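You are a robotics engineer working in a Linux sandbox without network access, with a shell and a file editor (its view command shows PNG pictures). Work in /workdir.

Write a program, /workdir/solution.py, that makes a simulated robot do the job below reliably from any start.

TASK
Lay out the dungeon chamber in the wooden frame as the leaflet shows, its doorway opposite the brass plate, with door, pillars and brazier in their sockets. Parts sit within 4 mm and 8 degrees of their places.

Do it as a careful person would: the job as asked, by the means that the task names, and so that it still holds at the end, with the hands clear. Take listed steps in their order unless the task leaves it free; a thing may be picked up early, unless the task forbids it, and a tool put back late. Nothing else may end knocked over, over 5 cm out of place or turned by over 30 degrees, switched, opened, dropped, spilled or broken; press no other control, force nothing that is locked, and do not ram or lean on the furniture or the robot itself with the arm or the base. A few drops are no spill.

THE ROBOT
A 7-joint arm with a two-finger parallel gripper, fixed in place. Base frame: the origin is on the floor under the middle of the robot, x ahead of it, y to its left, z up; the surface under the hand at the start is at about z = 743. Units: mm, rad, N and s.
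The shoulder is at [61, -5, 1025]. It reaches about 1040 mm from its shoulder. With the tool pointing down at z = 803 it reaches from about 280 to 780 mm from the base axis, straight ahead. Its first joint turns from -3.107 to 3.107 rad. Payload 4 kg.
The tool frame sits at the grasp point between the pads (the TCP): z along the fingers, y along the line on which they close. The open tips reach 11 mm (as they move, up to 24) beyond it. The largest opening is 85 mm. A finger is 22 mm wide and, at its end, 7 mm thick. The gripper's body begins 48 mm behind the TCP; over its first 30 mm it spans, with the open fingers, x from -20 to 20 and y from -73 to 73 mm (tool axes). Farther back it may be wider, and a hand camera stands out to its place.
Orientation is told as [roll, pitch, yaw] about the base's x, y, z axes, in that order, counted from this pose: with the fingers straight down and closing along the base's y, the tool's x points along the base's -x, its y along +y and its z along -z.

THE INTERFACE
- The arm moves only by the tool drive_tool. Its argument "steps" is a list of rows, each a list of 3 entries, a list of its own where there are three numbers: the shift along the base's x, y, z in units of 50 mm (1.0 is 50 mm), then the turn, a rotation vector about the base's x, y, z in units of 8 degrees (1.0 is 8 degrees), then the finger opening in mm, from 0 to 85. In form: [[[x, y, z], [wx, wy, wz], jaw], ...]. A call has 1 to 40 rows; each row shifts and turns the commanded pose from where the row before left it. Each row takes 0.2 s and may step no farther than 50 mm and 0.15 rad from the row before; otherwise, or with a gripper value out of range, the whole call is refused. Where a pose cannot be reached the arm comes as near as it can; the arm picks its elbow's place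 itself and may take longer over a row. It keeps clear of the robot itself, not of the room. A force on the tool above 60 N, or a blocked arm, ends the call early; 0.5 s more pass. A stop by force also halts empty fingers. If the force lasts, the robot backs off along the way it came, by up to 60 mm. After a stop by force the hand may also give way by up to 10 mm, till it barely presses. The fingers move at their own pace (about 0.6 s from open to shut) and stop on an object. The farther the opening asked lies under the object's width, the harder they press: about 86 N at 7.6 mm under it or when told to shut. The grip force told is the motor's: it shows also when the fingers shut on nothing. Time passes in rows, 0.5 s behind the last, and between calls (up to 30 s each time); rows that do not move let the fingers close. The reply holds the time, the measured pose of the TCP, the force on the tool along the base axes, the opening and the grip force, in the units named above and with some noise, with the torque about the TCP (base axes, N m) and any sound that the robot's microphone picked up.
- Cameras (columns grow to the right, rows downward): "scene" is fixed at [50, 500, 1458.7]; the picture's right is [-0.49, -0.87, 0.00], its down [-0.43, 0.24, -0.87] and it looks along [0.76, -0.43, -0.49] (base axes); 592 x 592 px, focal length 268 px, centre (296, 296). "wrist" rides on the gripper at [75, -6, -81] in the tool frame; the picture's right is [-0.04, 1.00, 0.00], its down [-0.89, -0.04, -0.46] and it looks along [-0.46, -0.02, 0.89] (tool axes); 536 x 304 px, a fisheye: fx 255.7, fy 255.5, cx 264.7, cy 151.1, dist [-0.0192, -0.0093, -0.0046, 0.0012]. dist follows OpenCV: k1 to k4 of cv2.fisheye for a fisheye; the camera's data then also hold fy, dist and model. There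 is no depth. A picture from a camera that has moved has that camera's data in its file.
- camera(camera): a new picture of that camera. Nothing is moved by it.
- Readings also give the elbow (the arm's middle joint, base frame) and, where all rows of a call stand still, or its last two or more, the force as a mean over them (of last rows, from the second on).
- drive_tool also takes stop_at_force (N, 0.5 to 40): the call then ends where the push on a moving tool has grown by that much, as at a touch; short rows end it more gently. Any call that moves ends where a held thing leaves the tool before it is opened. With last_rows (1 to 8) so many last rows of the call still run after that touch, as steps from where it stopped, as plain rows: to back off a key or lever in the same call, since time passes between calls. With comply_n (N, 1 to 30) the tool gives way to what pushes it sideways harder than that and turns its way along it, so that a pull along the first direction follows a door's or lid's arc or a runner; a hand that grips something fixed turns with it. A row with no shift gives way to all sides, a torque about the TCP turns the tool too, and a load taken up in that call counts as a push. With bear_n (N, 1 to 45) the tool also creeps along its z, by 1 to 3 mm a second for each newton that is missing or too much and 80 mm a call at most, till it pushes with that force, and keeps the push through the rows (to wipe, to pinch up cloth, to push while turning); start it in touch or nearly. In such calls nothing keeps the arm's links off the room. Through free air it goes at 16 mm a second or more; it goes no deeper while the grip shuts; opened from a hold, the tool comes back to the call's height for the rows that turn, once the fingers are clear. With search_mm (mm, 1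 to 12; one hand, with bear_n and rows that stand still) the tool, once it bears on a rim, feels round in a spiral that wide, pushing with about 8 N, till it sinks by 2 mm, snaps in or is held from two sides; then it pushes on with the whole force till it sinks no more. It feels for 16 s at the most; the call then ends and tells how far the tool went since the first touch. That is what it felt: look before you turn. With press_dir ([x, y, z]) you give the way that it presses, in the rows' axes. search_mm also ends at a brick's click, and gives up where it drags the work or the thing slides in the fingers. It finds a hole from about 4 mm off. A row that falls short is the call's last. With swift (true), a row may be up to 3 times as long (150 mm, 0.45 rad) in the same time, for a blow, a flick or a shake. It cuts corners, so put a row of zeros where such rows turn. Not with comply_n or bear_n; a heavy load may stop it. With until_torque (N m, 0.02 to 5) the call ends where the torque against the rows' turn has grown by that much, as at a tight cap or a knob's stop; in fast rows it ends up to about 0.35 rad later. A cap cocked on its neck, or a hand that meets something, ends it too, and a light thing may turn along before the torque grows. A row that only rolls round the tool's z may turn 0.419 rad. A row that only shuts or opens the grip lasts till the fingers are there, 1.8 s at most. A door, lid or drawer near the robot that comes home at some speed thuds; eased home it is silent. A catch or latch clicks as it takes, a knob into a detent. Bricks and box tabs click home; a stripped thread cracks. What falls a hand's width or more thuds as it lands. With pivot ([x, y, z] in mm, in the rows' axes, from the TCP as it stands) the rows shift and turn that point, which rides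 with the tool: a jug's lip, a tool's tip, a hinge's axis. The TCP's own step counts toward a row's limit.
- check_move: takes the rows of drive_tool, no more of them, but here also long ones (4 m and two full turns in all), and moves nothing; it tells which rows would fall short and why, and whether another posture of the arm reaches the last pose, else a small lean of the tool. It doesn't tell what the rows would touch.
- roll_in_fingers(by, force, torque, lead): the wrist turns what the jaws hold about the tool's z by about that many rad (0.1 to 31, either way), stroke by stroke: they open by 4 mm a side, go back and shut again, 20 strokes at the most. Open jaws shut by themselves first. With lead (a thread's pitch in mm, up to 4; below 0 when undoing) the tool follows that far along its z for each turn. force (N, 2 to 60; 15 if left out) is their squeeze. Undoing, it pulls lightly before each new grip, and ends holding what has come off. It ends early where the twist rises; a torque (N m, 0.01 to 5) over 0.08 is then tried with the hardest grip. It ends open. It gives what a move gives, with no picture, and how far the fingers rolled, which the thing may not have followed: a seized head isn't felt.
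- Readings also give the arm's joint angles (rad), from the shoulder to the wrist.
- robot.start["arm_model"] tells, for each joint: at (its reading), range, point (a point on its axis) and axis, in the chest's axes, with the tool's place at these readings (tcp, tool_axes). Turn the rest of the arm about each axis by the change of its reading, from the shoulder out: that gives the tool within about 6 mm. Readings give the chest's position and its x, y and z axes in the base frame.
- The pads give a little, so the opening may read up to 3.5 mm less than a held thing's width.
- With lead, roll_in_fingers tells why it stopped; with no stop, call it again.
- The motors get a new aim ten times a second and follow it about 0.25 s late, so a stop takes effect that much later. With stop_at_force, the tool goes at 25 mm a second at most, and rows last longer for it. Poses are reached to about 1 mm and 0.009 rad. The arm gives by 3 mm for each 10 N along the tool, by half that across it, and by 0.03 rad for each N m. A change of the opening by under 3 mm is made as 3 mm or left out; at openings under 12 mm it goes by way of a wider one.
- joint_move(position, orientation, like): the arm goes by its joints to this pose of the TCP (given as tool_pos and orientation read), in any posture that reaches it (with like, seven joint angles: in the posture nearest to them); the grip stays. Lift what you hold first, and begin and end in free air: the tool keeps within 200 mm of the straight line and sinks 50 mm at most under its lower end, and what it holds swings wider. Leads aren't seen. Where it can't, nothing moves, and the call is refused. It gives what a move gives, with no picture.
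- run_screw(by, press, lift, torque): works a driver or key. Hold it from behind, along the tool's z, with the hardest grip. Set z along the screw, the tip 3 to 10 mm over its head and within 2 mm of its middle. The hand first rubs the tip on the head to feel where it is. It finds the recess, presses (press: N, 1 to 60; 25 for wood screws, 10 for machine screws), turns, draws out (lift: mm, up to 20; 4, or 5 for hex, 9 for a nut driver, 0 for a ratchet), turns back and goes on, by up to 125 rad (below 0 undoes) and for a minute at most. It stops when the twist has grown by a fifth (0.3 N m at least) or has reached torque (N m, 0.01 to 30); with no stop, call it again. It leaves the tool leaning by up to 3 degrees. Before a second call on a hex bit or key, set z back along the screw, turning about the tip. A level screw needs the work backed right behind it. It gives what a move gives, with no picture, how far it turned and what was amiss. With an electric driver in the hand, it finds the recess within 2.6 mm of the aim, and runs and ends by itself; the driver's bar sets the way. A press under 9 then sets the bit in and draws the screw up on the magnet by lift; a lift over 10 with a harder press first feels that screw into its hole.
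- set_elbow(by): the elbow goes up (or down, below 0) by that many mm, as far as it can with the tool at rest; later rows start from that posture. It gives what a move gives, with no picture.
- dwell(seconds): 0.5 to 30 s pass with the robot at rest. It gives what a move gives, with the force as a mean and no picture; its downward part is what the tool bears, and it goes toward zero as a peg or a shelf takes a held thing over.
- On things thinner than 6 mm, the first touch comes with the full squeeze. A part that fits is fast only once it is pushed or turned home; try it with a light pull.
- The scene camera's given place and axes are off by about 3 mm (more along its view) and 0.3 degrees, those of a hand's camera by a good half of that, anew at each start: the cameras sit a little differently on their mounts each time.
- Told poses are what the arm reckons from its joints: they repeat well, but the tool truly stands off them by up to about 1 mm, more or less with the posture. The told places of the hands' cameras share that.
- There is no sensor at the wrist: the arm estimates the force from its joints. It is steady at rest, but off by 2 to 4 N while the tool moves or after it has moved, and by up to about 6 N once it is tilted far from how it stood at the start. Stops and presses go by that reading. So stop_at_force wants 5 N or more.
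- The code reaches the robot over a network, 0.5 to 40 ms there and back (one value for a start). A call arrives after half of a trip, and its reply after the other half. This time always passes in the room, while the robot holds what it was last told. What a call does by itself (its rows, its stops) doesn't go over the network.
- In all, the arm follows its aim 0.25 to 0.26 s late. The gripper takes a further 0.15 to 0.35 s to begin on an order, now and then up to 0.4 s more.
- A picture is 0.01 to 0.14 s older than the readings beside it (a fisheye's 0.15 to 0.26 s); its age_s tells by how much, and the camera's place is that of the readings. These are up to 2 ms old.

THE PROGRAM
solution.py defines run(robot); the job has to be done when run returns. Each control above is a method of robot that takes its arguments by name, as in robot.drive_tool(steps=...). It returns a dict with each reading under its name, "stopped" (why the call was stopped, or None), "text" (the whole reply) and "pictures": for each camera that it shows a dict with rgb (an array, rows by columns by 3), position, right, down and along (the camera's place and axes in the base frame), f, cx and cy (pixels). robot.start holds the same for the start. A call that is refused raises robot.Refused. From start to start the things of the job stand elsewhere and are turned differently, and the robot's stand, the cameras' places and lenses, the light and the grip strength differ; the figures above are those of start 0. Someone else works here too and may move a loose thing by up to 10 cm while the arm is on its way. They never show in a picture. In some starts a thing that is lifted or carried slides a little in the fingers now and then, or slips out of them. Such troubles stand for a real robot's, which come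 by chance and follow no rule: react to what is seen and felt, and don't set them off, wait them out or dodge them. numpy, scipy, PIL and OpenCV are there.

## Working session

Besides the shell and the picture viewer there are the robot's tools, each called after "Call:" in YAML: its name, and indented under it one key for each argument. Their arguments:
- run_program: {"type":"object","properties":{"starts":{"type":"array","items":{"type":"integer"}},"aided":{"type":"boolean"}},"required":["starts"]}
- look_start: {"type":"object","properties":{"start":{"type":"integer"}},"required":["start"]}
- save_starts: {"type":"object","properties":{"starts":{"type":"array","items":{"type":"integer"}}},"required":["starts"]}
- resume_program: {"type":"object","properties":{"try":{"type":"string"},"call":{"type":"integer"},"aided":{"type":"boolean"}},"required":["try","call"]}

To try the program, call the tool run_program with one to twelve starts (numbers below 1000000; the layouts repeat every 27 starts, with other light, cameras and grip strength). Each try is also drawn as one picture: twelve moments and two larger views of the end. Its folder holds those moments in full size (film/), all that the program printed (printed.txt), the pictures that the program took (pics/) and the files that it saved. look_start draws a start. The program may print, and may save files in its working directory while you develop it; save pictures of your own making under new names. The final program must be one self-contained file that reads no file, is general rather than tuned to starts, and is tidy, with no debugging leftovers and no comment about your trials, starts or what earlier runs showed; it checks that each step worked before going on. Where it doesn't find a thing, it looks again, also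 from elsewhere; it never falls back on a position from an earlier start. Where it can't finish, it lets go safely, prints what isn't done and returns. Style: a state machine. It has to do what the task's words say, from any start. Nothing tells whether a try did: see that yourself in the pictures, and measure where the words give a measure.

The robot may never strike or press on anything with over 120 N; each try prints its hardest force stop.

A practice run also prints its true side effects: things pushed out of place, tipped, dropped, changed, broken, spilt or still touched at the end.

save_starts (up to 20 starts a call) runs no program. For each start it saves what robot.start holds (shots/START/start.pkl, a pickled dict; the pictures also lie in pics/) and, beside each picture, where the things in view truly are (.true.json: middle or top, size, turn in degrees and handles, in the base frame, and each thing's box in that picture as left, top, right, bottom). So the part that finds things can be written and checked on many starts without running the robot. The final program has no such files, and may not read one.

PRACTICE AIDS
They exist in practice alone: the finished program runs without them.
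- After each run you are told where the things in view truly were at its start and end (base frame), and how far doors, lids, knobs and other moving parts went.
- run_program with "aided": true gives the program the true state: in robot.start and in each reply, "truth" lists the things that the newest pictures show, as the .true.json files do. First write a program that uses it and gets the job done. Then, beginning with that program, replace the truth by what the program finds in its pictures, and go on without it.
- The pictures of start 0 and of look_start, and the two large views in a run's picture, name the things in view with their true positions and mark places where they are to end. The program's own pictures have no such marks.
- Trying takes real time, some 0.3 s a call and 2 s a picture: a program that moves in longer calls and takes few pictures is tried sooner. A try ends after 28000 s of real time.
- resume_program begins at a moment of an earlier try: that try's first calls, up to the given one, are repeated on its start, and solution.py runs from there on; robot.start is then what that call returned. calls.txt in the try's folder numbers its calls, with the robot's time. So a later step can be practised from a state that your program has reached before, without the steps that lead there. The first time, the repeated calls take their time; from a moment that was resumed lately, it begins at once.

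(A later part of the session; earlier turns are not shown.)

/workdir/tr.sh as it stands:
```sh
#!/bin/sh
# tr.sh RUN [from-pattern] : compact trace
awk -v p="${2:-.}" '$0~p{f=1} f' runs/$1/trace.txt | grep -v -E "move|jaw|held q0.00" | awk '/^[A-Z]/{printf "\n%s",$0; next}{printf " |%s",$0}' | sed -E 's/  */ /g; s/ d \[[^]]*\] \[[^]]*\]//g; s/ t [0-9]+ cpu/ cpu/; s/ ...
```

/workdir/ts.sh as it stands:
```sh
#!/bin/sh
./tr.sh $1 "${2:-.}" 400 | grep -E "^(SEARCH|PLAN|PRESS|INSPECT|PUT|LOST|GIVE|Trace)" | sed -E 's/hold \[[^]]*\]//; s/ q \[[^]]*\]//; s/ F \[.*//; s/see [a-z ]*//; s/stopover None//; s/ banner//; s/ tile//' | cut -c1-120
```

```bash
cd /workdir && cat src/e_arm.py src/f_grasps.py src/g_scene.py
```

```text
# ---------------------------------------------------------------- the arm

TOOL_DOWN = np.diag([-1.0, 1.0, -1.0])
CAMERA_OUTWARD = np.diag([1.0, -1.0, -1.0])
LOWEST_JOINTS = np.array([-2.0, 0.1, -1.0, 0.2, -1.6, 0.25, -2.9])
HIGHEST_JOINTS = np.array([2.0, 2.1, 1.0, 2.45, 1.6, 2.0, 2.9])
GIVE = 0.4  # mm for each newton


def hand_axes(heading, lean=0.0):
    """Tool axes with the camera on the side of the heading; with a lean above 0 the fingers point that way too."""
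    return turn_z(heading) @ turn_y(-lean) @ CAMERA_OUTWARD


def heading_and_tilt(axes):
    """Splits tool axes into a turn about the vertical and a tilt that follows it."""
    R = axes @ CAMERA_OUTWARD
    heading = np.arctan2(R[1, 0] - R[0, 1], R[0, 0] + R[1, 1])
    return heading, turn_vector(R @ turn_z(-heading))


class Arm:
    """Moves the tool and keeps the last readings."""

    def __init__(self, robot):
        self.robot = robot
        start = robot.start
        model = start["arm_model"]
        chest = Pose(np.array(start["chest axes"]).T, start["chest position"])
        joints = chest(model["point"])
        self.shoulder = np.r_[joints[0, :2], joints[1, 2]]
        self.upper_arm, self.forearm = norm(joints[3] - joints[1]), norm(joints[5] - joints[3])
        self.span = self.upper_arm + self.forearm - 12
        self.hand_length = norm(chest(model["tcp"]) - joints[5])
        self.jaw = min(85.0, start["width"])
        self._note(start)
        self.aim = self.pose

    def _note(self, reply):
        self.pose = Pose(Rotation.from_euler("xyz", reply["orientation"]).as_matrix() @ TOOL_DOWN, reply["tool_pos"])
        self.joints = np.array(reply["joint angles"])
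        self.width = reply["width"]
        self.force = np.array(reply["force"])
        self.stopped = bool(reply.get("stopped"))

    def wrist(self, pose):
        return pose.p - pose.R[:, 2] * self.hand_length - self.shoulder

    def bearing(self, pose):
        x, y, _ = self.wrist(pose)
        return np.arctan2(y, x)

    def posture(self, pose):
        """The joint angles for a pose within the arm's span, with the elbow up."""
        wrist, a, b = self.wrist(pose), self.upper_arm, self.forearm
        elbow = np.arccos(np.clip((wrist @ wrist - a * a - b * b) / (2 * a * b), -1, 1))
        shoulder = np.arctan2(norm(wrist[:2]), wrist[2]) - np.arctan2(b * np.sin(elbow), a + b * np.cos(elbow))
        R = (turn_z(self.bearing(pose)) @ turn_y(shoulder + elbow)).T @ pose.R
        return np.array([-self.bearing(pose), shoulder, 0, elbow, -np.arctan2(R[1, 2], R[0, 2]),
                         np.arccos(np.clip(R[2, 2], -1, 1)), np.arctan2(R[2, 1], R[2, 0])])

    def reaches(self, pose):
        if norm(self.wrist(pose)) > self.span:
            return False
        joints = self.posture(pose)
        return bool(np.all((LOWEST_JOINTS < joints) & (joints < HIGHEST_JOINTS)))

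    def eased(self, pose):
        """The pose, with the hand leaning outward as far as the arm's length requires."""
        for _ in range(10):
            wrist = self.wrist(pose)
            if norm(wrist) <= self.span:
                break
            lean = (norm(wrist) - self.span + 1) / self.hand_length
            pose = pose.turned(lean * unit(np.cross(wrist, UP)), pose.p)
        return pose

    def _wound_heading(self, pose, joints):
        """The pose's heading, counted on through as much of a turn as the joints have made."""
        roughly = self.bearing(pose) + joints[6] + joints[4] * np.cos(joints[5])
        return roughly + wrap(heading_and_tilt(pose.R)[0] - roughly)

    def line(self, goal):
        """Poses on the straight way to the goal, turning the way that the last joint allows."""
        tilt, goal_tilt = heading_and_tilt(self.pose.R)[1], heading_and_tilt(goal.R)[1]
        heading = self._wound_heading(self.pose, self.joints)
        swing = self._wound_heading(goal, self.posture(goal)) - heading
        if abs(wrap(swing)) < 0.2 and norm(goal.p[:2] - self.pose.p[:2]) < 60:
            swing = wrap(swing)
        count = int(max(norm(goal.p - self.pose.p) / 40, (abs(swing) + norm(goal_tilt - tilt)) / 0.13)) + 1
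        return [Pose(turn(tilt + (goal_tilt - tilt) * t) @ hand_axes(heading + swing * t),
                     self.pose.p + (goal.p - self.pose.p) * t) for t in np.arange(1, count + 1) / count]

    def follow(self, poses, pace=45.0, **options):
        """Drives through the poses, making up for what the last move missed; tells whether the last one was reached."""
        poses = [self.eased(pose) for pose in poses]
        rows = []
        for a, b in zip([self.aim] + poses, poses + poses[-1:]):
            shift, swing = b.p - a.p, turn_vector(b.R @ a.R.T)
            count = int(max(norm(shift) / pace, norm(swing) / 0.145)) + 1
            rows += count * [[(shift / count / 50).tolist(), (np.degrees(swing) / count / 8).tolist(), self.jaw]]
        for first in range(0, len(rows), 40):
            reply = self.robot.drive_tool(steps=rows[first:first + 40], **options)
            self._note(reply)
            if self.stopped or "out of reach" in reply["text"]:
                self.aim = self.pose
                return False
        self.aim = poses[-1]
        if norm(self.pose.p - self.aim.p) > 2 and unit(self.pose.p - self.aim.p) @ self.force > 7:
            self.stopped = True
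            return False
        too_small_to_mend = norm(turn_vector(self.aim.R @ self.pose.R.T)) < 0.007
        self.aim = Pose(self.aim.R if too_small_to_mend else self.pose.R, self.pose.p)
        return True

    def move(self, goal, **options):
        return self.follow(self.line(goal), **options)

    def bear(self, force):
        """Pushes straight down with that force, and goes on doing so."""
        self._note(self.robot.drive_tool(steps=self._still(5), bear_n=force, press_dir=[0, 0, -1]))
        self.aim = self.pose.shifted(-GIVE * force * UP)

    def back_off(self):
        self.move(self.pose.shifted(-40 * self.pose.R[:, 2]), pace=12)

    def set_jaw(self, opening):
        self.jaw = float(np.clip(opening, 0, 85))
        self._note(self.robot.drive_tool(steps=self._still(3)))

    def _still(self, count):
        return count * [[[0, 0, 0], [0, 0, 0], self.jaw]]


# ---------------------------------------------------------------- taking hold

# A place where a part can be pinched: its middle, the line on which the fingers close, the width there, how far the
# tips should go past it, and a cost. What costs ROUGH or more only serves to fetch a part nearer or to stand it up.
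Grip = namedtuple("Grip", "point closing width depth cost")
# One way to use a grip; the hold is the hand's pose in the part's axes.
Grasp = namedtuple("Grasp", "hold width opening cost")
ROUGH = 10
X, Y, Z = np.eye(3)
ALL_ROUND = [turn_z(k * np.pi / 4) @ X for k in range(4)]


def banner_grips(m):
    return [Grip((-19 * m, 5, 34), X, 9.8, 20, 0), Grip((5 * m, 43.4, 34), Y, 10.6, 20, 2),
            Grip((-19 * m, -35, 34), X, 9.8, 20, ROUGH), Grip((0, -38, 4.5), X, 2 * SHORT, 12, ROUGH + 4),
            Grip((0, 38, 4.5), X, 2 * SHORT, 12, ROUGH + 4)]


def slab_grips(*places):
    return [Grip((x, 0, 4.5), Y, 2 * SHORT, 12, ROUGH + 4) for x in places]


GRIPS = {
    "red": banner_grips(1),
    "blue": banner_grips(-1),
    "doorway": [Grip((34, 19, 34), Y, 9.8, 20, 0), Grip((36.6, 19, 34), X, 24.4, 18, ROUGH),
                Grip((-34, 19, 34), Y, 9.8, 20, 0), Grip((-36.6, 19, 34), X, 24.4, 18, ROUGH),
                Grip((0, -14, 4.5), Z, PAVING, 12, ROUGH), *slab_grips(0)],
    "dais": [Grip((0, 0, 22), Y, 29.8, 8, 0), Grip((0, 0, 22), X, 43.8, 8, 1), *slab_grips(38, -38),
             *[Grip((40 * m, 14 * n, 4.5), Z, PAVING, 12, ROUGH) for m in (1, -1) for n in (1, -1)]],
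    "well": [Grip((-44, 0, 34), X, 9.8, 20, 0), Grip((6, 0, 22), Y, 34, 10.5, 2), *slab_grips(38, -38)],
    "stair": [Grip((20, 0, 28), Y, 32, 15, 0), Grip((33, 0, 35), X, 31.6, 3, ROUGH), *slab_grips(38, -38),
              *[Grip((-34, 14 * n, 4.5), Z, PAVING, 12, ROUGH) for n in (1, -1)]],
    "door": [Grip((0, 0, 44), Y, 9.7, 20, 0), Grip((0, 0, 28), X, 44, 16, ROUGH), Grip((0, 0, 29), Z, 58.2, 8, ROUGH + 8)],
    "pillar": [*[Grip((0, 0, z), line, 17.7, 19, cost) for line in (X, Y) for z, cost in ((51.8, 0), (5, ROUGH + 4))],
               *[Grip((0, 0, 29), line, 14.7, 10, ROUGH + 4) for line in ALL_ROUND], Grip((0, 0, 28), Z, 56, 8, ROUGH + 8)],
    "brazier": [*[Grip((0, 0, 27), line, 22.9, 17, k % 2) for k, line in enumerate(ALL_ROUND)],
                *[Grip((0, 0, 6), line, 18, 8, ROUGH + 4) for line in (X, Y)], Grip((0, 0, 22.5), Z, 45, 8, ROUGH + 20)]}


def hand(pose, opening):
    return [Thing("fingers", fingers(round(opening)), pose, 1.0), Thing("hand", HAND_BACK, pose, 1.0)]


def clearance(things, others):
    """About how near (mm) any of the things comes to any of the others."""
    gaps = [first.distance(second.to_room(second.shape.points)).min()
            for a, b in itertools.product(things, others) if norm(a.middle - b.middle) < a.radius + b.radius + 20
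            for first, second in ((a, b), (b, a))]
    return min(gaps, default=20.0)


def lowest(things):
    return min(thing.to_room(thing.shape.corners)[:, 2].min() for thing in things)


def grasps(part):
    """Ways to take a part as it lies, the best first."""
    found, down = [], -part.pose.R[2]
    for grip, side in itertools.product(GRIPS[part.kind], (1, -1)):
        closing, width = side * grip.closing, grip.width * part.scale
        if abs(closing @ down) > 0.8:
            continue
        across = unit(np.cross(closing, down))
        upright = np.stack([across, closing, np.cross(across, closing)], 1)
        depths = np.linspace(2, grip.depth * part.scale, 5)
        for lean in np.arange(-7, 8) * 0.13:
            R = upright @ turn_y(lean)
            camera_dip = max(0, R[:, 0] @ down - 0.45)
            tilt_cost = 22 * abs(lean) + 10 * (closing @ down) ** 2 + 80 * camera_dip
            for depth, aside, room in itertools.product(depths, (0, 5, -5, 8, -8), (14, 7)):
                hold = Pose(R, part.scale * np.array(grip.point) + R @ [aside, 0, depth - tip_reach(width)])
                cost = grip.cost + tilt_cost + 8 * (1 - depth / depths[-1]) + abs(aside) + 14 - room
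                found.append(Grasp(hold, width, width + room, round(cost, 2)))
    return sorted(found, key=lambda grasp: grasp.cost)


class Planner:
    """Chooses grasps that the arm reaches and that leave the hand clear of everything else."""

    def __init__(self, arm, table, obstacles, seats, spots):
        self.arm, self.table, self.obstacles, self.seats, self.spots = arm, table, obstacles, seats, spots
        self.reaches, self.has_room = (functools.lru_cache(maxsize=None)(test) for test in (self._reaches, self._has_room))

    def _reaches(self, part, grasp):
        pose = part.pose @ grasp.hold
        return self.arm.reaches(pose.shifted(50 * UP)) and self.arm.reaches(pose)

    def _has_room(self, part, grasp):
        tips, back = hand(part.pose @ grasp.hold, grasp.opening)
        return (lowest([tips]) > self.table + 2 and lowest([back]) > self.table + 12
                and clearance([tips, back], [part]) > 1.5
                and clearance([tips], self.obstacles) > 1.5 and clearance([back], self.obstacles) > 12)

    def suits(self, grasp, part, there, most_lean):
        return (there.pose.R[2] @ grasp.hold.R[:, 2] < -np.cos(most_lean)
                and self.reaches(part, grasp) and self._reaches(there, grasp)
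                and self.has_room(part, grasp) and self._has_room(there, grasp))

    def direct(self, part):
        """A grasp with which the part can go straight into one of the seats, and that seat's number; or None."""
        def twist(option):
            return sum(self.arm.posture(pose @ option[0].hold)[6] ** 2 for pose in (part.pose, self.seats[option[1]]))
        for _, equals in itertools.groupby(grasps(part), key=lambda grasp: grasp.cost):
            options = [(grasp, seat) for grasp in equals if grasp.cost < ROUGH for seat in range(len(self.seats))]
            for grasp, seat in sorted(options, key=twist):
                if self.suits(grasp, part, part.at(self.seats[seat]), 0.45):
                    return grasp, seat
        return None

    def stopover(self, part, least_gain=-0.8):
        """A grasp and a pose on the table, nearer or more upright, from which the part can go on; or None."""
        ways = grasps(part)
        for there in self._put_down(part, max(part.pose.tilt - least_gain, 0)):
            grasp = next((grasp for grasp in ways if self.suits(grasp, part, there, 0.95)), None)
            if grasp and (self.stopover(there, 0.3) if there.pose.tilt else self.direct(there)):
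                return grasp, there.pose
        return None

    def parking(self, part, grasp):
        """A pose on the table in which a part that is held with this grasp can be left; or None."""
        places = self._put_down(part, part.pose.tilt + 0.1)
        return next((there.pose for there in places if self.suits(grasp, there, there, 0.95)), None)

    def _put_down(self, part, most_tilt):
        """The part, in each way in which it can be put on a free spot."""
        rests = [rest for rest in resting_poses(part.kind) if rest.tilt <= most_tilt]
        for rest, spot, eighths in itertools.product(rests, self.spots, (0, 1, -1, 2, -2, 3, -3, 4)):
            yield part.at(Pose(turn_z(part.pose.yaw + eighths * np.pi / 4), spot) @ Pose(rest.R, rest.p * part.scale))


# ---------------------------------------------------------------- the leaflet's steps

# seat: the part's place in its host's axes. Tiles go close to the rim, which leaves room for the next ones.
# way_in: how far beside its seat the part is lowered.
Step = namedtuple("Step", "kind host seat way_in")
STEPS = {
    "red banner tile": Step("red", "frame", (-75.8, 25.8, 0), (2.5, -2.5, 0)),
    "blue banner tile": Step("blue", "frame", (75.8, 25.8, 0), (-2.5, -2.5, 0)),
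    "doorway tile": Step("doorway", "frame", (0, 50.8, 0), (0, -2.5, 0)),
    "dais tile": Step("dais", "frame", (0, 1.1, 0), (0, -2.5, 0)),
    "well tile": Step("well", "frame", (-50.8, -49.9, 0), (2.5, 0, 0)),
    "stair tile": Step("stair", "frame", (49.9, -49.9, 0), (0, 0, 0)),
    "door": Step("door", "doorway tile", (0, 14, SOCKET_FLOOR), (0, 0, 0)),
    "left pillar": Step("pillar", "red banner tile", (12.5, -12.5, SOCKET_FLOOR), (0, 0, 0)),
    "right pillar": Step("pillar", "blue banner tile", (-12.5, -12.5, SOCKET_FLOOR), (0, 0, 0)),
    "brazier": Step("brazier", "dais tile", (0, 0, DAIS_SOCKET_FLOOR), (0, 0, 0))}


# ---------------------------------------------------------------- what is known of the table

TABLE_GUESS = 743.0
TABLE_AREA = np.array([330, -520]), np.array([900, 640])

# Levels of agreement.
GLIMPSED, SEEN, WELL_SEEN = 0.32, 0.45, 0.6

# How freely a thing may shift and turn in a fit.
SLIDES = [10, 10, 0.5, 0.003, 0.003, 0.3]
SITS = [1.5, 1.5, 0.2, 0.002, 0.002, 0.02]
TUMBLES = [6, 6, 2, 0.15, 0.15, 0.2]
IN_FINGERS = [2, 0.3, 0.6, 0.01, 0.08, 0.008]
ROLLS_IN_FINGERS = [2, 0.3, 0.6, 0.01, 0.08, 0.06]


def corner_shift(thing, pose):
    return norm(thing.at(pose).to_room(thing.shape.corners) - thing.to_room(thing.shape.corners)).max()


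def likest(thing, pose):
    """Of the poses that look the same as the given one, that nearest to the thing's own."""
    return min((pose @ Pose(R) for R in yaws(0, 2 * np.pi, SYMMETRY[thing.kind])), key=lambda p: corner_shift(thing, p))


def apart(thing, pose):
    """How far (mm) the thing's corners would have to move for it to look as in that pose."""
    return corner_shift(thing, likest(thing, pose))


def refit_in_hand(part, view, tool):
    """The agreement and the fit of a held part, after trying each way in which it may have slid in the fingers."""
    freedom = IN_FINGERS
    slides = [(lambda pose, mm: pose.shifted(-mm * UP), (3, 6, 9, 12, 16)),
              (lambda pose, rad: pose.turned(rad * tool.R[:, 1], tool.p), (0.1, -0.1, 0.2, -0.2))]
    if part.kind not in ("brazier", "pillar"):
        slides.append((lambda pose, mm: pose.shifted(mm * tool.R[:, 0]), (4, -4)))
    if part.kind in ("brazier", "well"):
        freedom = ROLLS_IN_FINGERS
        slides.append((lambda pose, rad: pose.turned(rad * pose.R[:, 2], tool.p), (0.12, -0.12, 0.3, -0.3, 0.6, -0.6)))
    for _ in range(2):
        before = part
        for slide, amounts in slides:
            guesses = [part.at(slide(part.pose, amount)) for amount in (0,) + amounts]
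            score, part = best_fit(guesses, [view], [], freedom, tool)
        if apart(before, part.pose) < 2:
            break
    return score, part


class Scene:
    """The things as they were last seen, by name. What is lost or in the hand has no entry."""

    def __init__(self, arm):
        self.arm = arm
        self.camera = arm.pose.inverse() @ View(arm.robot.start["pictures"]["wrist"]).told
        self.mount, self.cast = Pose(), None
        self.table, self.scale = TABLE_GUESS, 1.0
        self.things, self.seated = {}, []
        self.held = None

    def others(self, *names):
        return [thing for name, thing in self.things.items() if name not in names]

    def load(self, pose):
        """What the hand holds, as it would stand with the hand at this pose."""
        return [self.held.at(pose @ self.held.pose)] if self.held else []

    def look(self):
        """Takes a picture, and sees in it how a held part sits in the fingers (but for the door, which shows edge-on)."""
        pose = self.arm.pose
        picture = self.arm.robot.camera(camera="wrist")["pictures"]["wrist"]
        view = View(picture, self.mount, hand(pose, self.arm.width)[:1])
        if self.cast is not None:
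            view.cast = self.cast
        if self.held and self.held.kind != "door":
            score, part = refit_in_hand(self.load(pose)[0], view, pose)
            if score >= GLIMPSED:
                self.held = part.at(pose.inverse() @ part.pose)
        view.block(self.load(pose))
        return view

    def viewpoint(self, point, heading, distance):
        """The hand's pose from which the camera sees the point clear of the fingers."""
        R = hand_axes(heading)
        return Pose(R, point - R @ self.camera([0, -0.12 * distance, distance]))

    def adopt_frame(self, frame, mount, close_views, other_views):
        """Takes the table's height, the kit's size, the camera's seat and its white balance from the frame."""
        self.things["frame"], self.mount, self.scale = frame, mount, frame.scale
        self.table = frame.pose.p[2] - FRAME_BOARD * frame.scale
        mat = frame.to_room(lattice((-60, -40), (60, 40), 20, 0))
        colours = [view.colours(view.project(mat))[in_sight(view, mat, [])] for view in close_views]
        grey = np.log(np.median(np.vstack(colours), 0) + 8)
        self.cast = grey - grey.mean()
        for view in close_views + other_views:
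            view.seat(mount)
            view.cast = self.cast

    def seats(self, name):
        """The poses in which the part counts as in place."""
        step = STEPS[name]
        host = self.things[step.host]
        return [Pose(turn_z(host.pose.yaw) @ R, host.to_room(step.seat)) for R in yaws(0, 2 * np.pi, SYMMETRY[step.kind])]

    def accept(self, name):
        """Counts the part as seated if it was last seen in its place; tells whether it was."""
        part, seat = self.things[name], self.seats(name)[0]
        level = part.at(Pose(turn_z(part.pose.yaw), np.r_[part.pose.p[:2], seat.p[2]]))
        if part.pose.tilt * part.radius > 3.5 or abs(part.pose.p[2] - seat.p[2]) > 2.6 or apart(level, seat) > 2.8:
            return False
        self.things[name] = level
        self.seated.append(name)
        return True

    def put(self, name, thing):
        """Notes a thing's new place, and that of whatever sits in it."""
        for guest in self.seated:
            if STEPS[guest].host == name:
                motion = thing.pose @ self.things[name].pose.inverse()
                self.put(guest, self.things[guest].at(motion @ self.things[guest].pose))
        self.things[name] = thing

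    def track(self, name, views, freedom):
        """Refits a thing near where it was; tells whether the pictures show it there."""
        score, thing = best_fit([self.things[name]], views, self.others(name), freedom)
        if score >= GLIMPSED:
            self.put(name, thing)
        return score >= GLIMPSED

    def track_frame(self, views, reach, enough):
        """Refits the frame together with all that sits in it, if need be searching so far round it."""
        frame, loose = self.things["frame"], self.others("frame", *self.seated)
        members = [self.things[name] for name in ["frame"] + self.seated]
        shape = Assembly([(m.shape, Pose(frame.pose.R.T @ m.pose.R, frame.to_own(m.pose.p))) for m in members])
        level = Pose(turn_z(frame.pose.yaw), np.r_[frame.pose.p[:2], self.table + FRAME_BOARD * self.scale])
        expected = Thing("chamber", shape, level, self.scale)
        score, chamber = best_fit([expected], views, loose, SLIDES)
        if score < WELL_SEEN:
            middles = lattice(*square(expected.middle, reach), 30, expected.middle[2])
            turns = yaws(level.yaw - 0.8, level.yaw + 0.8, 40)
            guesses = likeliest(Search(views, loose, 1.5).candidates(expected, middles, turns, 3), 4)
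            score, chamber = best_fit([chamber] + guesses, views, loose, SLIDES)
        if score >= enough:
            self.put("frame", frame.at(chamber.pose))
        return score >= enough

    def track_loose_parts(self, views, point, reach):
        """Brings the places of the loose parts round a point up to date."""
        for name, part in list(self.things.items()):
            if name in STEPS and name not in self.seated and norm(part.middle - point) < reach:
                if not self.track(name, views, SLIDES) and not self.find(name, views, square(point, reach), SEEN, True):
                    self.things[name] = part

    def find(self, name, views, area, enough, fallen=False):
        """Searches an area for a loose part, first where it was last seen; tells whether it was found."""
        kind = STEPS[name].kind
        last = [self.things.pop(name)] if name in self.things else []
        others, freedom = self.others(), TUMBLES if fallen else SLIDES
        their_edges = {view: [EdgeMatch(view, thing, self.others(key), 3) for key, thing in self.things.items()]
                       for view in views if fallen}
        best = best_fit(last, views, others, freedom, None, their_edges)
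        to_beat = best[0] + 0.02
        for guesses in self._guesses(Thing(kind, SHAPES[kind], Pose(), self.scale), views, area, fallen):
            for guess in guesses:
                score, part = best_fit([guess], views, others, freedom, None, their_edges)
                if score > to_beat and self._rests(part, 3):
                    best, to_beat = (score, part), score
            if best[0] >= WELL_SEEN:
                break
        if best[0] >= enough:
            self.things[name] = best[1].at(likest(last[0], best[1].pose)) if last else best[1]
        return best[0] >= enough

    def _rests(self, part, doubt):
        """Whether the part rests on something without being sunk in it."""
        return abs(min(lowest([part]) - self.table, clearance([part], self.others()))) < doubt

    def _guesses(self, part, views, area, fallen):
        """Batches of likely poses: on the table, lying in the frame, and propped up on something."""
        def scan(search, rests, floors, area):
            for rest in rests:
                middle = part.at(Pose(rest.R, rest.p * part.scale)).middle[2]
                symmetry = 1 if rest.tilt else SYMMETRY[part.kind]
                turns = yaws(0, 2 * np.pi / symmetry, 48 // symmetry, rest.R)
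                middles = [m for z in floors for m in sorted(lattice(*area, 25, z + middle), key=search.busy)[-130:]]
                guesses = likeliest(search.candidates(part, middles, turns, 2.5), 30)
                for guess in itertools.islice((guess for guess in guesses if self._rests(guess, 6)), 6):
                    yield guess
                    if part.kind == "pillar" and rest.tilt > 1:  # its two ends look much alike
                        yield guess.at(guess.pose.turned(np.pi * guess.pose.R[:, 0], guess.middle))

        rests = resting_poses(part.kind)
        yield scan(Search(views, self.others()), rests if fallen else rests[:1], [self.table], area)
        if fallen:
            search = Search(views, self.others("frame", *self.seated), 1.5)
            frame = self.things["frame"]
            corners = frame.to_room(frame.shape.corners)[:, :2]
            area = np.maximum(area[0], corners.min(0) - 20), np.minimum(area[1], corners.max(0) + 20)
            yield scan(search, rests, frame.pose.p[2] + np.array([0, PAVING, 25]), area)
            tips = [turn(0.3 * turn_z(k * np.pi / 2) @ X) for k in range(4)]
            propped = [Pose(tip @ rest.R, rest.p) for rest in rests[:2] for tip in tips]
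            yield scan(search, propped, frame.pose.p[2] + np.array([4, 16, 28]), area)
```

```bash
cd /workdir && ./ts.sh 023_start58; echo; echo ------; ./ts.sh 023_start32
```

```text
PLAN [red] call 30 cpu 34 | cost 8.6 width 9.9   tilt 0
LOST [red] call 36 cpu 35
SEARCH [red] call 37 cpu 35 | True q0.77 err [-0. -0.4 1.5] yaw -0.4 tilt 0/0
PLAN [red] call 43 cpu 43 | cost 8.6 width 9.9   tilt 0
LOST [red] call 49 cpu 44
SEARCH [red] call 50 cpu 44 | True q0.65 err [-0.1 -0.7 0.2] yaw -0.5 tilt 0/0
PLAN [red] call 56 cpu 52 | cost 8.6 width 9.9  stopover [440. 380. 740.4] tilt 0
LOST [red] call 62 cpu 53
SEARCH [red] call 63 cpu 53 | True q0.65 err [ 0. -0.1 0.8] yaw 0.1 tilt 0/0
PLAN [red] call 69 cpu 61 | cost 8.6 width 9.9   tilt 0
PRESS [red] call 81 cpu 62 | offset [ 2.6 -1.5 1.5]
PLAN [blue] call 88 cpu 62 | cost 0.0 width 9.9   tilt 0
PRESS [blue] call 101 cpu 63 | offset [-1.4 -0.7 0.9]
PLAN [doorway] call 108 cpu 64 | cost 0.0 width 9.9   tilt 0
PRESS [doorway] call 121 cpu 65 | offset [ 0.2 -1.1 -0.1]
PLAN [dais] call 128 cpu 65 | cost 0.0 width 30.0   tilt 0
PRESS [dais] call 141 cpu 66 | offset [-0. -1.4 0.6]
PLAN [well] call 148 cpu 67 | cost 0.0 width 9.9   tilt 0
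SEARCH [well] call 153 cpu 67 | True q0.52 err [-112.7 454.9 0.6] yaw 58.4 tilt 0/0 | see well tile True q0.52 err [-112
PLAN [well] call 160 cpu 77 | cost 0.0 width 9.9   tilt 0
SEARCH [well] call 164 cpu 78 | True q0.50 err [-112.6 455.2 0.3] yaw 58.5 tilt 0/0 | see well tile True q0.50 err [-112
PLAN [well] call 171 cpu 88 | cost 0.0 width 9.9   tilt 0
SEARCH [well] call 175 cpu 88 | True q0.53 err [-112.2 455.4 0.7] yaw 58.5 tilt 0/0 | see well tile True q0.54 err [-112
PLAN [well] call 182 cpu 101 | cost 0.0 width 9.9   tilt 0
SEARCH [well] call 186 cpu 101 | True q0.50 err [-112.2 455.8 0.5] yaw 58.7 tilt 0/0 | see well tile True q0.50 err [-11
PLAN [well] call 193 cpu 113 | cost 0.0 width 9.9   tilt 0
SEARCH [well] call 197 cpu 114 | True q0.52 err [-112. 455.7 0.5] yaw 58.7 tilt 0/0 | see well tile True q0.52 err [-112
PLAN [well] call 204 cpu 124 | cost 0.0 width 9.9   tilt 0
SEARCH [well] call 208 cpu 125 | True q0.48 err [-111.8 455.6 0.6] yaw 58.6 tilt 0/0 | see well tile True q0.48 err [-11
PLAN [well] call 215 cpu 137 | cost 0.0 width 9.9   tilt 0
SEARCH [well] call 219 cpu 138 | True q0.52 err [-112. 456. 0.6] yaw 58.8 tilt 0/0 | see well tile True q0.51 err [-112.
PLAN [well] call 226 cpu 149 | cost 0.0 width 9.9   tilt 0
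SEARCH [well] call 230 cpu 149 | True q0.52 err [-112.1 456.2 0.8] yaw 58.7 tilt 0/0 | see well tile True q0.52 err [-11
PLAN [well] call 237 cpu 160 | cost 0.0 width 9.9   tilt 0
SEARCH [well] call 241 cpu 161 | True q0.50 err [-111.9 455.9 0.3] yaw 58.7 tilt 0/0 | see well tile True q0.51 err [-11
PLAN [well] call 248 cpu 173 | cost 0.0 width 9.9   tilt 0
SEARCH [well] call 252 cpu 174 | True q0.50 err [-112. 456.5 0.3] yaw 58.7 tilt 0/0 | see well tile True q0.50 err [-112
PLAN [well] call 259 cpu 185 | cost 0.0 width 9.9   tilt 0
SEARCH [well] call 263 cpu 186 | True q0.52 err [-112.1 456.6 0.3] yaw 58.8 tilt 0/0 | see well tile True q0.52 err [-11
PLAN [well] call 270 cpu 197 | cost 0.0 width 9.9   tilt 0
SEARCH [well] call 274 cpu 197 | True q0.47 err [-112.5 456.4 -0.8] yaw 58.5 tilt 0/0 | see well tile True q0.48 err [-1
PLAN [well] call 281 cpu 210 | cost 0.0 width 9.9   tilt 0
GIVE_UP [well] call 285 cpu 211

------
PLAN [red] call 30 cpu 35 | cost 5.7 width 10.2   tilt 0
PRESS [red] call 42 cpu 36 | offset [ 2.5 -1.5 0. ]
PLAN [blue] call 49 cpu 36 | cost 0.0 width 10.2   tilt 0
LOST [blue] call 56 cpu 37
SEARCH [blue] call 56 cpu 37 | True q0.62 err [-0.2 1. 0.2] yaw 2.0 tilt 92/91
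PLAN [blue] call 62 cpu 45 | cost 3.8 width 11.0  stopover [ 474.2 -303.5 758.1] tilt 92
PLAN [blue] call 77 cpu 47 | cost 32.4 width 11.0  stopover [ 480. -280. 732.1] tilt 91
LOST [blue] call 85 cpu 48
SEARCH [blue] call 85 cpu 48 | True q0.62 err [-0.2 -0.1 0.1] yaw 179.7 tilt 180/180
PLAN [blue] call 91 cpu 55 | cost 14.0 width 51.3  stopover [ 479.9 -220. 779.1] tilt 180
PLAN [blue] call 106 cpu 298 | cost 28.3 width 51.3  stopover [ 500.4 -207. 784. ] tilt 180
PLAN [blue] call 122 cpu 302 | cost 26.7 width 10.2  stopover [ 480. -220. 732.1] tilt 91
SEARCH [blue] call 125 cpu 303 | False q0.40 
SEARCH_TABLE [blue] call 131 cpu 316 | True q0.33 err [-1.2 -2.4 -0.6] yaw 1.2 tilt 90/91
SEARCH [blue] call 146 cpu 389 | True q0.39 err [-0. -1. -0.5] yaw 0.6 tilt 88/91
PLAN [blue] call 152 cpu 402 | cost 20.0 width 10.2  stopover [ 480. -240. 732.1] tilt 88
SEARCH [blue] call 157 cpu 402 | True q0.80 err [ 0.2 1.2 -0.6] yaw -0.5 tilt 0/0 | see brazier True q0.70 err [-0.5 -0.
PLAN [blue] call 164 cpu 428 | cost 26.7 width 10.2  stopover [ 480. -220. 732.1] tilt 92
PLAN [blue] call 166 cpu 429 | cost 0.0 width 10.2   tilt 0
SEARCH [blue] call 168 cpu 430 | True q0.59 err [0.5 0.8 0.5] yaw -0.0 tilt 134/135
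PLAN [blue] call 174 cpu 445 | cost 24.0 width 51.3  stopover [ 480.1 -220. 779.1] tilt 134
PLAN [blue] call 189 cpu 583 | cost 45.8 width 51.3  stopover [ 469.2 -241.6 784. ] tilt 180
PLAN [blue] call 205 cpu 589 | cost 20.0 width 10.2  stopover [ 460. -240. 732.1] tilt 92
PLAN [blue] call 208 cpu 589 | cost 20.0 width 10.2  stopover [ 460. -240. 732.1] tilt 92
PLAN [blue] call 209 cpu 589 | cost 20.0 width 10.2  stopover [ 460. -240. 732.1] tilt 92
PLAN [blue] call 210 cpu 589 | cost 20.0 width 10.2  stopover [ 460. -240. 732.1] tilt 92
PLAN [blue] call 211 cpu 590 | cost 20.0 width 10.2  stopover [ 460. -240. 732.1] tilt 92
PLAN [blue] call 212 cpu 590 | cost 20.0 width 10.2  stopover [ 460. -240. 732.1] tilt 92
PLAN [blue] call 213 cpu 590 | cost 20.0 width 10.2  stopover [ 460. -240. 732.1] tilt 92
PLAN [blue] call 214 cpu 591 | cost 20.0 width 10.2  stopover [ 460. -240. 732.1] tilt 92
PLAN [blue] call 215 cpu 591 | cost 20.0 width 10.2  stopover [ 460. -240. 732.1] tilt 92
PLAN [blue] call 216 cpu 591 | cost 20.0 width 10.2  stopover [ 460. -240. 732.1] tilt 92
GIVE_UP [blue] call 216 cpu 592
```

```bash
cd /workdir && cat src/c_vision.py src/d_search.py
```

```text
# ---------------------------------------------------------------- pictures

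# For each material: log(red/green), log(blue/green), log(brightness against the table's), and their spreads.
MATERIALS = {
    "paving": (0.0, 0.04, -0.55, 0.06, 0.07, 0.55), "wall": (0.0, 0.03, -0.65, 0.06, 0.08, 0.5),
    "mat": (-0.03, 0.07, -0.6, 0.1, 0.12, 0.3), "iron": (0.03, 0.0, -1.3, 0.12, 0.2, 0.55),
    "sand": (0.05, -0.14, -0.2, 0.07, 0.11, 0.45), "wood": (0.24, -0.17, -0.75, 0.13, 0.2, 0.45),
    "brass": (0.17, -0.56, -0.4, 0.15, 0.3, 0.5), "flame": (0.52, -0.72, -0.65, 0.25, 0.36, 0.5),
    "red": (0.85, -0.05, -0.85, 0.4, 0.35, 0.7), "blue": (-0.27, 0.6, -0.7, 0.35, 0.3, 0.7),
    "water": (-0.9, 0.15, -0.7, 0.45, 0.2, 0.5), "paper": (0.02, -0.03, 0.1, 0.08, 0.09, 0.3),
    "ink": (0.01, 0.05, -0.8, 0.15, 0.15, 0.4)}
CHANNELS = {name: 8 + i for i, name in enumerate(MATERIALS)}
BORDER = 60


def likeness(tones, material):
    model = np.array(MATERIALS[material], np.float32)
    return np.exp(-0.5 * (((tones - model[:3]) / model[3:]) ** 2).sum(-1))


class View:
    """One picture with its camera."""

    def __init__(self, picture, mount=Pose(), in_the_way=()):
        self.rgb = np.ascontiguousarray(picture["rgb"], np.float32)
        self.told = Pose(np.stack([picture[k] for k in ("right", "down", "along")], 1), picture["position"])
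        self.seat(mount)
        self.focal = np.array([picture["f"], picture.get("fy", picture["f"])])
        self.centre = np.array([picture["cx"], picture["cy"]]) - 0.5
        self.dist = np.r_[np.asarray(picture["dist"])[::-1], 1.0] if "dist" in picture else None
        labels, _ = ndimage.label(self.rgb.max(2) <= 2)
        corners = [k for k in labels[[0, 0, -1, -1], [0, -1, 0, -1]] if k]
        self.usable = ndimage.binary_erosion(~np.isin(labels, corners), iterations=4)
        self.clear, self.in_the_way = self.usable, []
        self.block(in_the_way)
        self.level = np.log(np.percentile(self.rgb[self.clear], 75, axis=0) + 8)
        self.cast = self.level - self.level.mean() - [0.1, 0.02, -0.12]
        self.grain = np.percentile(np.sqrt(np.abs(self.slopes()))[self.clear], 35)

    def seat(self, mount):
        """Corrects the camera's told place by how it really sits on its mount."""
        self.pose = self.told @ mount

    def block(self, things):
        """Notes things that ride with the camera and hide part of this picture."""
        self.in_the_way += things
        self.clear = self.clear & ~self.outline(things)

    def project(self, points):
        q = (np.asarray(points) - self.pose.p) @ self.pose.R
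        if self.dist is None:
            return self.centre + self.focal * q[..., :2] / np.maximum(q[..., 2:], 1e-3)
        r = norm(q[..., :2]) + 1e-9
        angle = np.minimum(np.arctan2(r, q[..., 2]), 1.5)
        return self.centre + self.focal * q[..., :2] * (angle * np.polyval(self.dist, angle ** 2) / r)[..., None]

    def rays(self, pixels):
        q = (np.asarray(pixels, float) - self.centre) / self.focal
        r = norm(q) + 1e-9
        angle = np.arctan(r)
        if self.dist is not None:
            for _ in range(8):
                angle = r / np.polyval(self.dist, angle ** 2)
        return np.concatenate([q * (np.sin(angle) / r)[..., None], np.cos(angle)[..., None]], -1) @ self.pose.R.T

    def covers(self, pixels):
        u, v = np.moveaxis(np.rint(pixels).astype(int), -1, 0)
        rows, columns = self.usable.shape
        return self.usable[v.clip(0, rows - 1), u.clip(0, columns - 1)]

    def colours(self, pixels):
        grid = pixels.reshape(len(pixels), -1, 2).astype(np.float32)
        found = cv2.remap(self.rgb, grid, None, cv2.INTER_CUBIC, borderMode=cv2.BORDER_REPLICATE)
        return found.reshape(pixels.shape[:-1] + (3,))

    def tones(self, colours):
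        """Colours in the terms of MATERIALS, without the warm tint that the table lends to shade."""
        t = (np.log(colours.clip(0) + 8) - self.level.mean() - self.cast).astype(np.float32)
        light = t.mean(-1)
        return np.stack([t[..., 0] - t[..., 1] + 0.05 * light, t[..., 2] - t[..., 1] - 0.12 * light, light], -1)

    def slopes(self):
        """The colour gradient of each pixel, squared as a complex number."""
        smooth = cv2.GaussianBlur(2 * np.sqrt(self.rgb + 20), (0, 0), 0.8)
        dx, dy = (cv2.Sobel(smooth, cv2.CV_32F, *order, scale=0.125) for order in ((1, 0), (0, 1)))
        return ((dx + 1j * dy) ** 2).sum(2)

    def outline(self, things):
        mask = np.zeros(self.rgb.shape[:2], np.uint8)
        for thing in things:
            for solid in thing.shape.solids:
                points = np.vstack([solid.points, [(e[0] + e[1]) / 2 for e in solid.edges]])
                pixels = np.rint(self.project(thing.to_room(points))).clip(-4000, 4000).astype(np.int32)
                cv2.fillConvexPoly(mask, cv2.convexHull(pixels), 1)
        return cv2.dilate(mask, np.ones((5, 5), np.uint8)) > 0

    def evidence(self, explained, blur):
        """Maps of edges in eight directions, of each material, and last of all that is not plain table."""
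        slopes = self.slopes()
        fresh = self.clear & ~self.outline(explained)
        slopes = fresh * slopes / (np.abs(slopes) + (3 * self.grain) ** 2 + 0.02)
        maps = [cv2.GaussianBlur((slopes * np.exp(-0.25j * np.pi * k)).real, (0, 0), blur) for k in range(8)]
        tones = self.tones(cv2.GaussianBlur(self.rgb, (0, 0), 1))
        maps += [np.where(fresh, likeness(tones, material), 0.3) for material in MATERIALS]
        maps.append(cv2.GaussianBlur(np.abs(slopes) ** 2, (0, 0), 7))
        return np.pad((np.array(maps) * 100).astype(np.int8), ((0, 0), (BORDER, BORDER), (BORDER, BORDER)))


class Thing:
    """A shape at a place in the room."""

    def __init__(self, kind, shape, pose, scale):
        self.kind, self.shape, self.pose, self.scale = kind, shape, pose, scale

    def at(self, pose):
        return Thing(self.kind, self.shape, pose, self.scale)

    def to_room(self, points):
        return self.pose(np.asarray(points) * self.scale)

    def to_own(self, points):
        return (np.asarray(points) - self.pose.p) @ self.pose.R / self.scale

    @property
    def middle(self):
        return self.to_room(self.shape.middle)

    @property
    def radius(self):
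        return self.shape.radius * self.scale

    def distance(self, points):
        return self.shape.distances(self.to_own(points)).min(1) * self.scale

    def hides(self, points, eye, margin):
        sight = unit(points - eye)
        to_middle = self.middle - eye
        near = norm(to_middle - sight * (sight @ to_middle)[:, None]) < self.radius + margin
        hidden = np.zeros(len(points), bool)
        if near.any():
            hidden[near] = self.shape.hides(self.to_own(points[near]), self.to_own(eye), margin)
        return hidden


def in_sight(view, points, others):
    seen = view.covers(view.project(points))
    for other in view.in_the_way + list(others):
        seen &= ~other.hides(points, view.pose.p, 1.0)
    return seen


class EdgeMatch:
    """For each visible edge piece of a thing: how far off (pixels) the picture shows it, and how clearly."""

    def __init__(self, view, thing, others, reach):
        shape = thing.shape
        index = shape.edges_seen(thing.to_own(view.pose.p))
        points = thing.to_room(shape.points[index])
        half = shape.spans[index] @ thing.pose.R.T * thing.scale / 2
        span = view.project(points + half) - view.project(points - half)
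        keep = in_sight(view, points, others) & (norm(span) > 1.0)
        self.hidden_length = norm(span[~keep]).sum()
        self.index, self.points, span = index[keep], points[keep], span[keep]
        self.length, self.along = norm(span), unit(span)
        self.pixels = view.project(self.points)
        self.across = self.along[:, ::-1] * [1, -1]
        moved = view.project(self.points[:, None] + 0.1 * np.eye(3)) - self.pixels[:, None]
        self.gain = np.einsum("nkj,nj->nk", moved, self.across) / 0.1
        self.offset = self.contrast = self.weight = np.zeros(0)
        if keep.any():
            self._measure(view, span, shape.is_joint[self.index], reach)

    def _measure(self, view, span, is_joint, reach):
        steps = np.arange(-reach - 3, reach + 3.1, 0.5)
        along = np.linspace(-0.36, 0.36, 5)[:, None, None] * span[:, None, None]
        profile = view.colours(self.pixels[:, None, None] + along + steps[:, None] * self.across[:, None, None]).mean(1)
        level = profile.mean(2)
        strength = norm(profile[:, 6:-4] - profile[:, 4:-6])
        valley = np.minimum(level[:, 10:], level[:, :-10]) * 0.5 + (level[:, 10:] + level[:, :-10]) * 0.25 - level[:, 5:-5]
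        strength[is_joint] = valley[is_joint].clip(0)
        steps = steps[5:-5]
        relative = strength / np.sqrt(level[:, 5:-5].clip(0) + 20)
        peak = (strength[:, 1:-1] >= strength[:, :-2]) & (strength[:, 1:-1] > strength[:, 2:])
        merit = peak * np.minimum(relative[:, 1:-1], 1.5 + 0.1 * relative[:, 1:-1]) * np.exp(-(steps[1:-1] / reach) ** 2)
        row, best = np.arange(len(span)), merit.argmax(1) + 1
        a, b, c = strength[row, best - 1], strength[row, best], strength[row, best + 1]
        self.offset = steps[best] + 0.25 * ((c - a) / np.maximum(2 * b - a - c, 1e-6)).clip(-1, 1)
        self.contrast = relative[row, best] * peak[row, best - 1]
        self.weight = self.contrast ** 2 / (self.contrast ** 2 + 0.5) * np.minimum(self.length / 8, 1)
        self.weight *= np.where(self.neighbours(self) > 1, 0.1, 1.0)

    def neighbours(self, match):
        """For each piece: how many pieces of that match lie so close beside it that they blur into one."""
        between = match.pixels[None] - self.pixels[:, None]
        aside, ahead = (np.abs(np.einsum("ijk,ik->ij", between, way)) for way in (self.across, self.along))
        parallel = np.abs(self.across @ match.across.T) > 0.9
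        return (parallel & (aside < 2.5) & (ahead < 0.3 * (self.length[:, None] + match.length))).sum(1)

    def pose_rows(self, about):
        return np.hstack([self.gain, np.cross(self.points - about, self.gain)])


def solve_robustly(rows, matches, reach, stiffness, moved):
    """One least-squares step, held back by springs, in which matches that stay far off lose their say."""
    offsets, weights = np.hstack([m.offset for m in matches]), np.hstack([m.weight for m in matches])
    step = np.zeros(len(moved))
    for width in reach * np.array([0.8, 0.56, 0.4, 0.4]):
        w = weights / (1 + ((offsets - rows @ step) / width) ** 2) ** 2
        step = np.linalg.solve(rows.T @ (rows * w[:, None]) + np.diag(stiffness ** 2),
                               rows.T @ (w * offsets) - stiffness ** 2 * moved)
    return step


def fit(thing, views, others, freedom, reaches=(5, 3, 2, 2), about=None):
    """Moves a thing onto its edges in the pictures.

    freedom tells how far it may plausibly shift (mm) and turn (rad) along the axes of the pose 'about'.
    """
    about = about or Pose(p=thing.middle)
    axes = np.kron(np.eye(2), about.R)
    stiffness, moved = 0.7 / np.array(freedom), np.zeros(6)
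    for reach in reaches:
        matches = [EdgeMatch(view, thing, others, reach) for view in views]
        step = solve_robustly(np.vstack([m.pose_rows(about.p) for m in matches]) @ axes, matches, reach, stiffness, moved)
        moved += step
        thing = thing.at(thing.pose.turned(about.R @ step[3:], about.p).shifted(about.R @ step[:3]))
        about = about.shifted(about.R @ step[:3])
    return thing


def calibrate(frame, views, height_freedom, reaches):
    """Fits the frame's place and size together with the camera's seat on its mount, which it returns."""
    stiffness = 1 / np.r_[1.0, 1.0, 2.5, [0.0025] * 3, 10, 10, height_freedom, 0.3, 0.1]
    moved, mount = np.zeros(len(stiffness)), Pose()
    for view in views:
        view.seat(mount)
    for reach in reaches:
        matches = [EdgeMatch(view, frame, [], reach) for view in views]
        rows = [np.c_[-m.pose_rows(view.pose.p) @ np.kron(np.eye(2), view.pose.R),
                      m.pose_rows(frame.pose.p)[:, [0, 1, 2, 5]],
                      ((m.points - frame.pose.p) * m.gain).sum(1) / frame.scale] for view, m in zip(views, matches)]
        step = solve_robustly(np.vstack(rows), matches, reach, stiffness, moved)
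        moved += step
        mount = Pose(turn(moved[3:6]), moved[:3])
        frame.pose = Pose(turn_z(step[9]) @ frame.pose.R, frame.pose.p + step[6:9])
        frame.scale += step[10]
        for view in views:
            view.seat(mount)
    return mount


# ---------------------------------------------------------------- finding things

def agreement(thing, views, others, their_edges=None):
    """How well (0 to 1) the pictures show the thing at its pose.

    Given the others' edges in each view, only those edges count that nothing but this thing explains.
    """
    edges, colours, weights = [], {}, []
    for view in views:
        match = EdgeMatch(view, thing, others, 3)
        if match.length.sum() < 40:
            continue
        clearness = match.contrast ** 2 / (match.contrast ** 2 + (3 * view.grain) ** 2 + 0.02)
        allowed = np.maximum(0.8, 0.55 * norm(match.gain))
        if their_edges:
            clearness *= sum(map(match.neighbours, their_edges[view])) == 0
            clearness *= match.length.sum() / (match.length.sum() + match.hidden_length)
        edges.append(np.average(clearness * np.exp(-(match.offset / allowed) ** 2), weights=match.length))
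        weights.append(match.length.sum())
        index = thing.shape.spots_seen(thing.to_own(view.pose.p))
        index = index[in_sight(view, thing.to_room(thing.shape.spots[index]), others)]
        for material in set(thing.shape.spot_materials[index]):
            spots = thing.shape.spots[index[thing.shape.spot_materials[index] == material]]
            tones = view.tones(view.colours(view.project(thing.to_room(spots))))
            colours.setdefault(material, []).extend(likeness(tones, material))
    if not edges or not colours:
        return 0.0
    colour = np.average([np.mean(c) for c in colours.values()], weights=[len(c) ** 0.5 for c in colours.values()])
    return np.average(edges, weights=weights) * min(1.0, 2.5 * colour) ** 0.5


def best_fit(guesses, views, others, freedom, about=None, their_edges=None):
    """Fits each guess; returns the agreement and the fit that the pictures bear out best, in doubt the first."""
    results = []
    for guess in guesses:
        near = views_of(guess.middle, views, 4) or views[-1:]
        thing = fit(guess, near, others, freedom, (5, 4, 3, 2, 2), about)
        results.append((agreement(thing, near, others, their_edges), thing))
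    return max(results, key=lambda entry: entry[0] + 0.03 * (entry is results[0]), default=(0.0, None))


def views_of(point, views, count):
    """The nearest views with a clear sight of the point."""
    def clear(view):
        pixel = view.project(point)
        return view.covers(pixel) and view.clear[round(pixel[1]), round(pixel[0])]
    return sorted(filter(clear, views), key=lambda view: norm(view.pose.p - point))[:count]


class Search:
    """Tries a thing at many places and turns against what the known things leave unexplained in some pictures."""

    def __init__(self, views, known, blur=1.0):
        self.views = views
        self.maps = {view: view.evidence(known, blur) for view in views}

    def busy(self, point):
        views = views_of(point, self.views, 3)
        levels = [self.maps[view][-1][tuple(np.rint(view.project(point))[::-1].astype(int) + BORDER)] for view in views]
        return np.median(levels) if levels else 0

    def candidates(self, thing, middles, turns, step):
        """For a square of ten steps round each of the middles: the best score, and the thing as it stands for it."""
        shifts = step * np.array([(x - 4.5, y - 4.5, 0) for x in range(10) for y in range(10)])
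        found = []
        for middle in middles:
            views = views_of(middle, self.views, 3)
            if views:
                scores = sum(self._scores(view, thing, middle, turns, shifts) for view in views) / (len(views) + 0.3)
                i, j = np.unravel_index(scores.argmax(), scores.shape)
                origin = middle + shifts[j] - turns[i] @ thing.shape.middle * thing.scale
                found.append((scores[i, j], thing.at(Pose(turns[i], origin))))
        return found

    def _scores(self, view, thing, middle, turns, shifts):
        shape, maps = thing.shape, self.maps[view]
        aspects = [shape.aspect(shape.middle + eye) for eye in (view.pose.p - middle) @ turns]
        edges, spots = (np.array(part) for part in zip(*aspects))
        place = turns.transpose(0, 2, 1) * thing.scale
        points = middle + (np.hstack([shape.points[edges], shape.spots[spots]]) - shape.middle) @ place
        pixels = view.project(points)
        count = edges.shape[1]
        span = view.project(points[:, :count] + 0.1 * shape.spans[edges] @ place) - pixels[:, :count]
        direction = np.rint(np.arctan2(span[..., 0], -span[..., 1]) * 8 / np.pi).astype(int) % 8
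        channel = np.hstack([direction, np.array([CHANNELS[m] for m in shape.spot_materials])[spots]])
        _, rows, columns = maps.shape
        cells = (np.rint(pixels).astype(int) + BORDER).clip(0, [columns - 1, rows - 1]) @ [1, columns]
        moves = np.rint(view.project(middle + shifts) - view.project(middle)).astype(int) @ [1, columns]
        values = maps.take((channel * rows * columns + cells)[..., None] + moves, mode="clip")
        return values[:, :count].mean(1, dtype=np.float32) + 0.4 * values[:, count:].mean(1, dtype=np.float32)


def likeliest(candidates, count):
    return [thing for _, thing in sorted(candidates, key=lambda entry: -entry[0])[:count]]


def square(middle, reach):
    return middle[:2] - reach, middle[:2] + reach


def lattice(low, high, pitch, z):
    xs, ys = (np.arange(low[i], high[i] + 1, pitch) for i in (0, 1))
    return np.array([(x, y, z) for x in xs for y in ys])


def yaws(first, last, count, rest=np.eye(3)):
    return np.array([turn_z(angle) @ rest for angle in np.linspace(first, last, count, endpoint=False)])


def frame_candidates(search, scales, origins, turns, step):
    """For each size the pose that suits the frame best, the most likely first."""
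    frames = [Thing("frame", SHAPES["frame"], Pose(), scale) for scale in scales]
    found = [search.candidates(frame, origins + frame.middle, turns, step) for frame in frames]
    return likeliest([max(entries, key=lambda entry: entry[0]) for entries in found if entries], len(scales))


def spot_frame(views, table, scales):
    """The frame's rough place, or None."""
    origins = lattice((400, -300), (820, 420), 60, table)
    return next(iter(frame_candidates(Search(views, [], 3.0), scales, origins, yaws(0, np.pi, 36), 6)), None)


def measure_frame(rough, views, height_doubt):
    """The frame's agreement, its exact place and size, and the camera's seat, from views all round it."""
    heights = rough.pose.p[2] + np.arange(-height_doubt, height_doubt + 1, 6)
    origins = np.vstack([lattice(*square(rough.pose.p, 12), 24, z) for z in heights])
    turns = yaws(rough.pose.yaw - 0.1, rough.pose.yaw + 0.125, 9)
    results = [(0.0, None, Pose())]
    for frame in frame_candidates(Search(views, [], 1.5), np.arange(0.88, 1.13, 0.02), origins, turns, 2.4)[:5]:
        mount = calibrate(frame, views, height_doubt + 0.01, (5, 4, 3, 2, 2))
        results.append((agreement(frame, views, []), frame, mount))
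    return max(results, key=lambda entry: entry[0])


def with_plate_in_front(frame, views, others):
    """The frame turned so that its brass plate lies toward -y; None if neither long side shows one."""
    brass = []
    for side in (-1, 1):
        spots = frame.to_room([(x, side * y, RIM) for x in range(-33, 34, 6) for y in (81, 84, 87)])
        tones = np.vstack([v.tones(v.colours(v.project(spots)))[in_sight(v, spots, others)] for v in views])
        brass.append(np.median(tones @ [-1, -1, 1]) if len(tones) else np.nan)
    if not abs(brass[0] - brass[1]) > 0.25:
        return None
    return frame if brass[0] > brass[1] else frame.at(frame.pose @ Pose(turn_z(np.pi)))


def find_leaflet(views, frame, table):
    search = Search(views, [frame], 5.0)
    found = []
    for scale in (0.93, 0.97, 1.01, 1.05):
        leaflet = Thing("leaflet", SHAPES["leaflet"], Pose(), scale)
        middles = lattice((820, -350), (1120, 450), 100, table + leaflet.middle[2])
        found += likeliest(search.candidates(leaflet, middles, yaws(-2.1, -1.0, 22), 10), 1)
    fitted = [fit(leaflet, views, [frame], [20, 20, 0.1, 0.001, 0.001, 0.1], (10, 7, 4, 3)) for leaflet in found]
    return max(fitted, key=lambda leaflet: agreement(leaflet, views, [frame]), default=None)


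@functools.lru_cache(maxsize=None)
def resting_poses(kind):
    """The different ways in which a part can lie on a level top, over the origin; the upright one first."""
    shape = SHAPES[kind]
    points = np.random.default_rng(0).uniform(shape.low, shape.high, (20000, 3))
    centre = points[shape.distances(points).min(1) < 0].mean(0)
    hull = Solid(shape.corners)
    planes = hull.planes
    heights = -planes[:, :3] @ centre - planes[:, 3]
    areas = norm(np.cross(*np.diff(hull.triangles, axis=1).swapaxes(0, 1))) / 2
    rests = [Pose()]
    for i in np.argsort(heights):
        down = planes[i, :3]
        balanced = (heights - heights[i] * planes[:, :3] @ down).min() > -0.01
        broad = areas[hull.normals @ down > 0.999].sum() > 0.45 * heights[i] ** 2
        new = all((yaws(0, 2 * np.pi, SYMMETRY[kind]) @ down @ rest.R[2]).min() > -0.94 for rest in rests)
        if balanced and broad and new:
            R = Rotation.align_vectors([-UP], [down])[0].as_matrix()
            rests.append(Pose(R, np.r_[-(R @ shape.middle)[:2], -planes[i, 3]]))
    return sorted(rests, key=lambda rest: rest.tilt)
```

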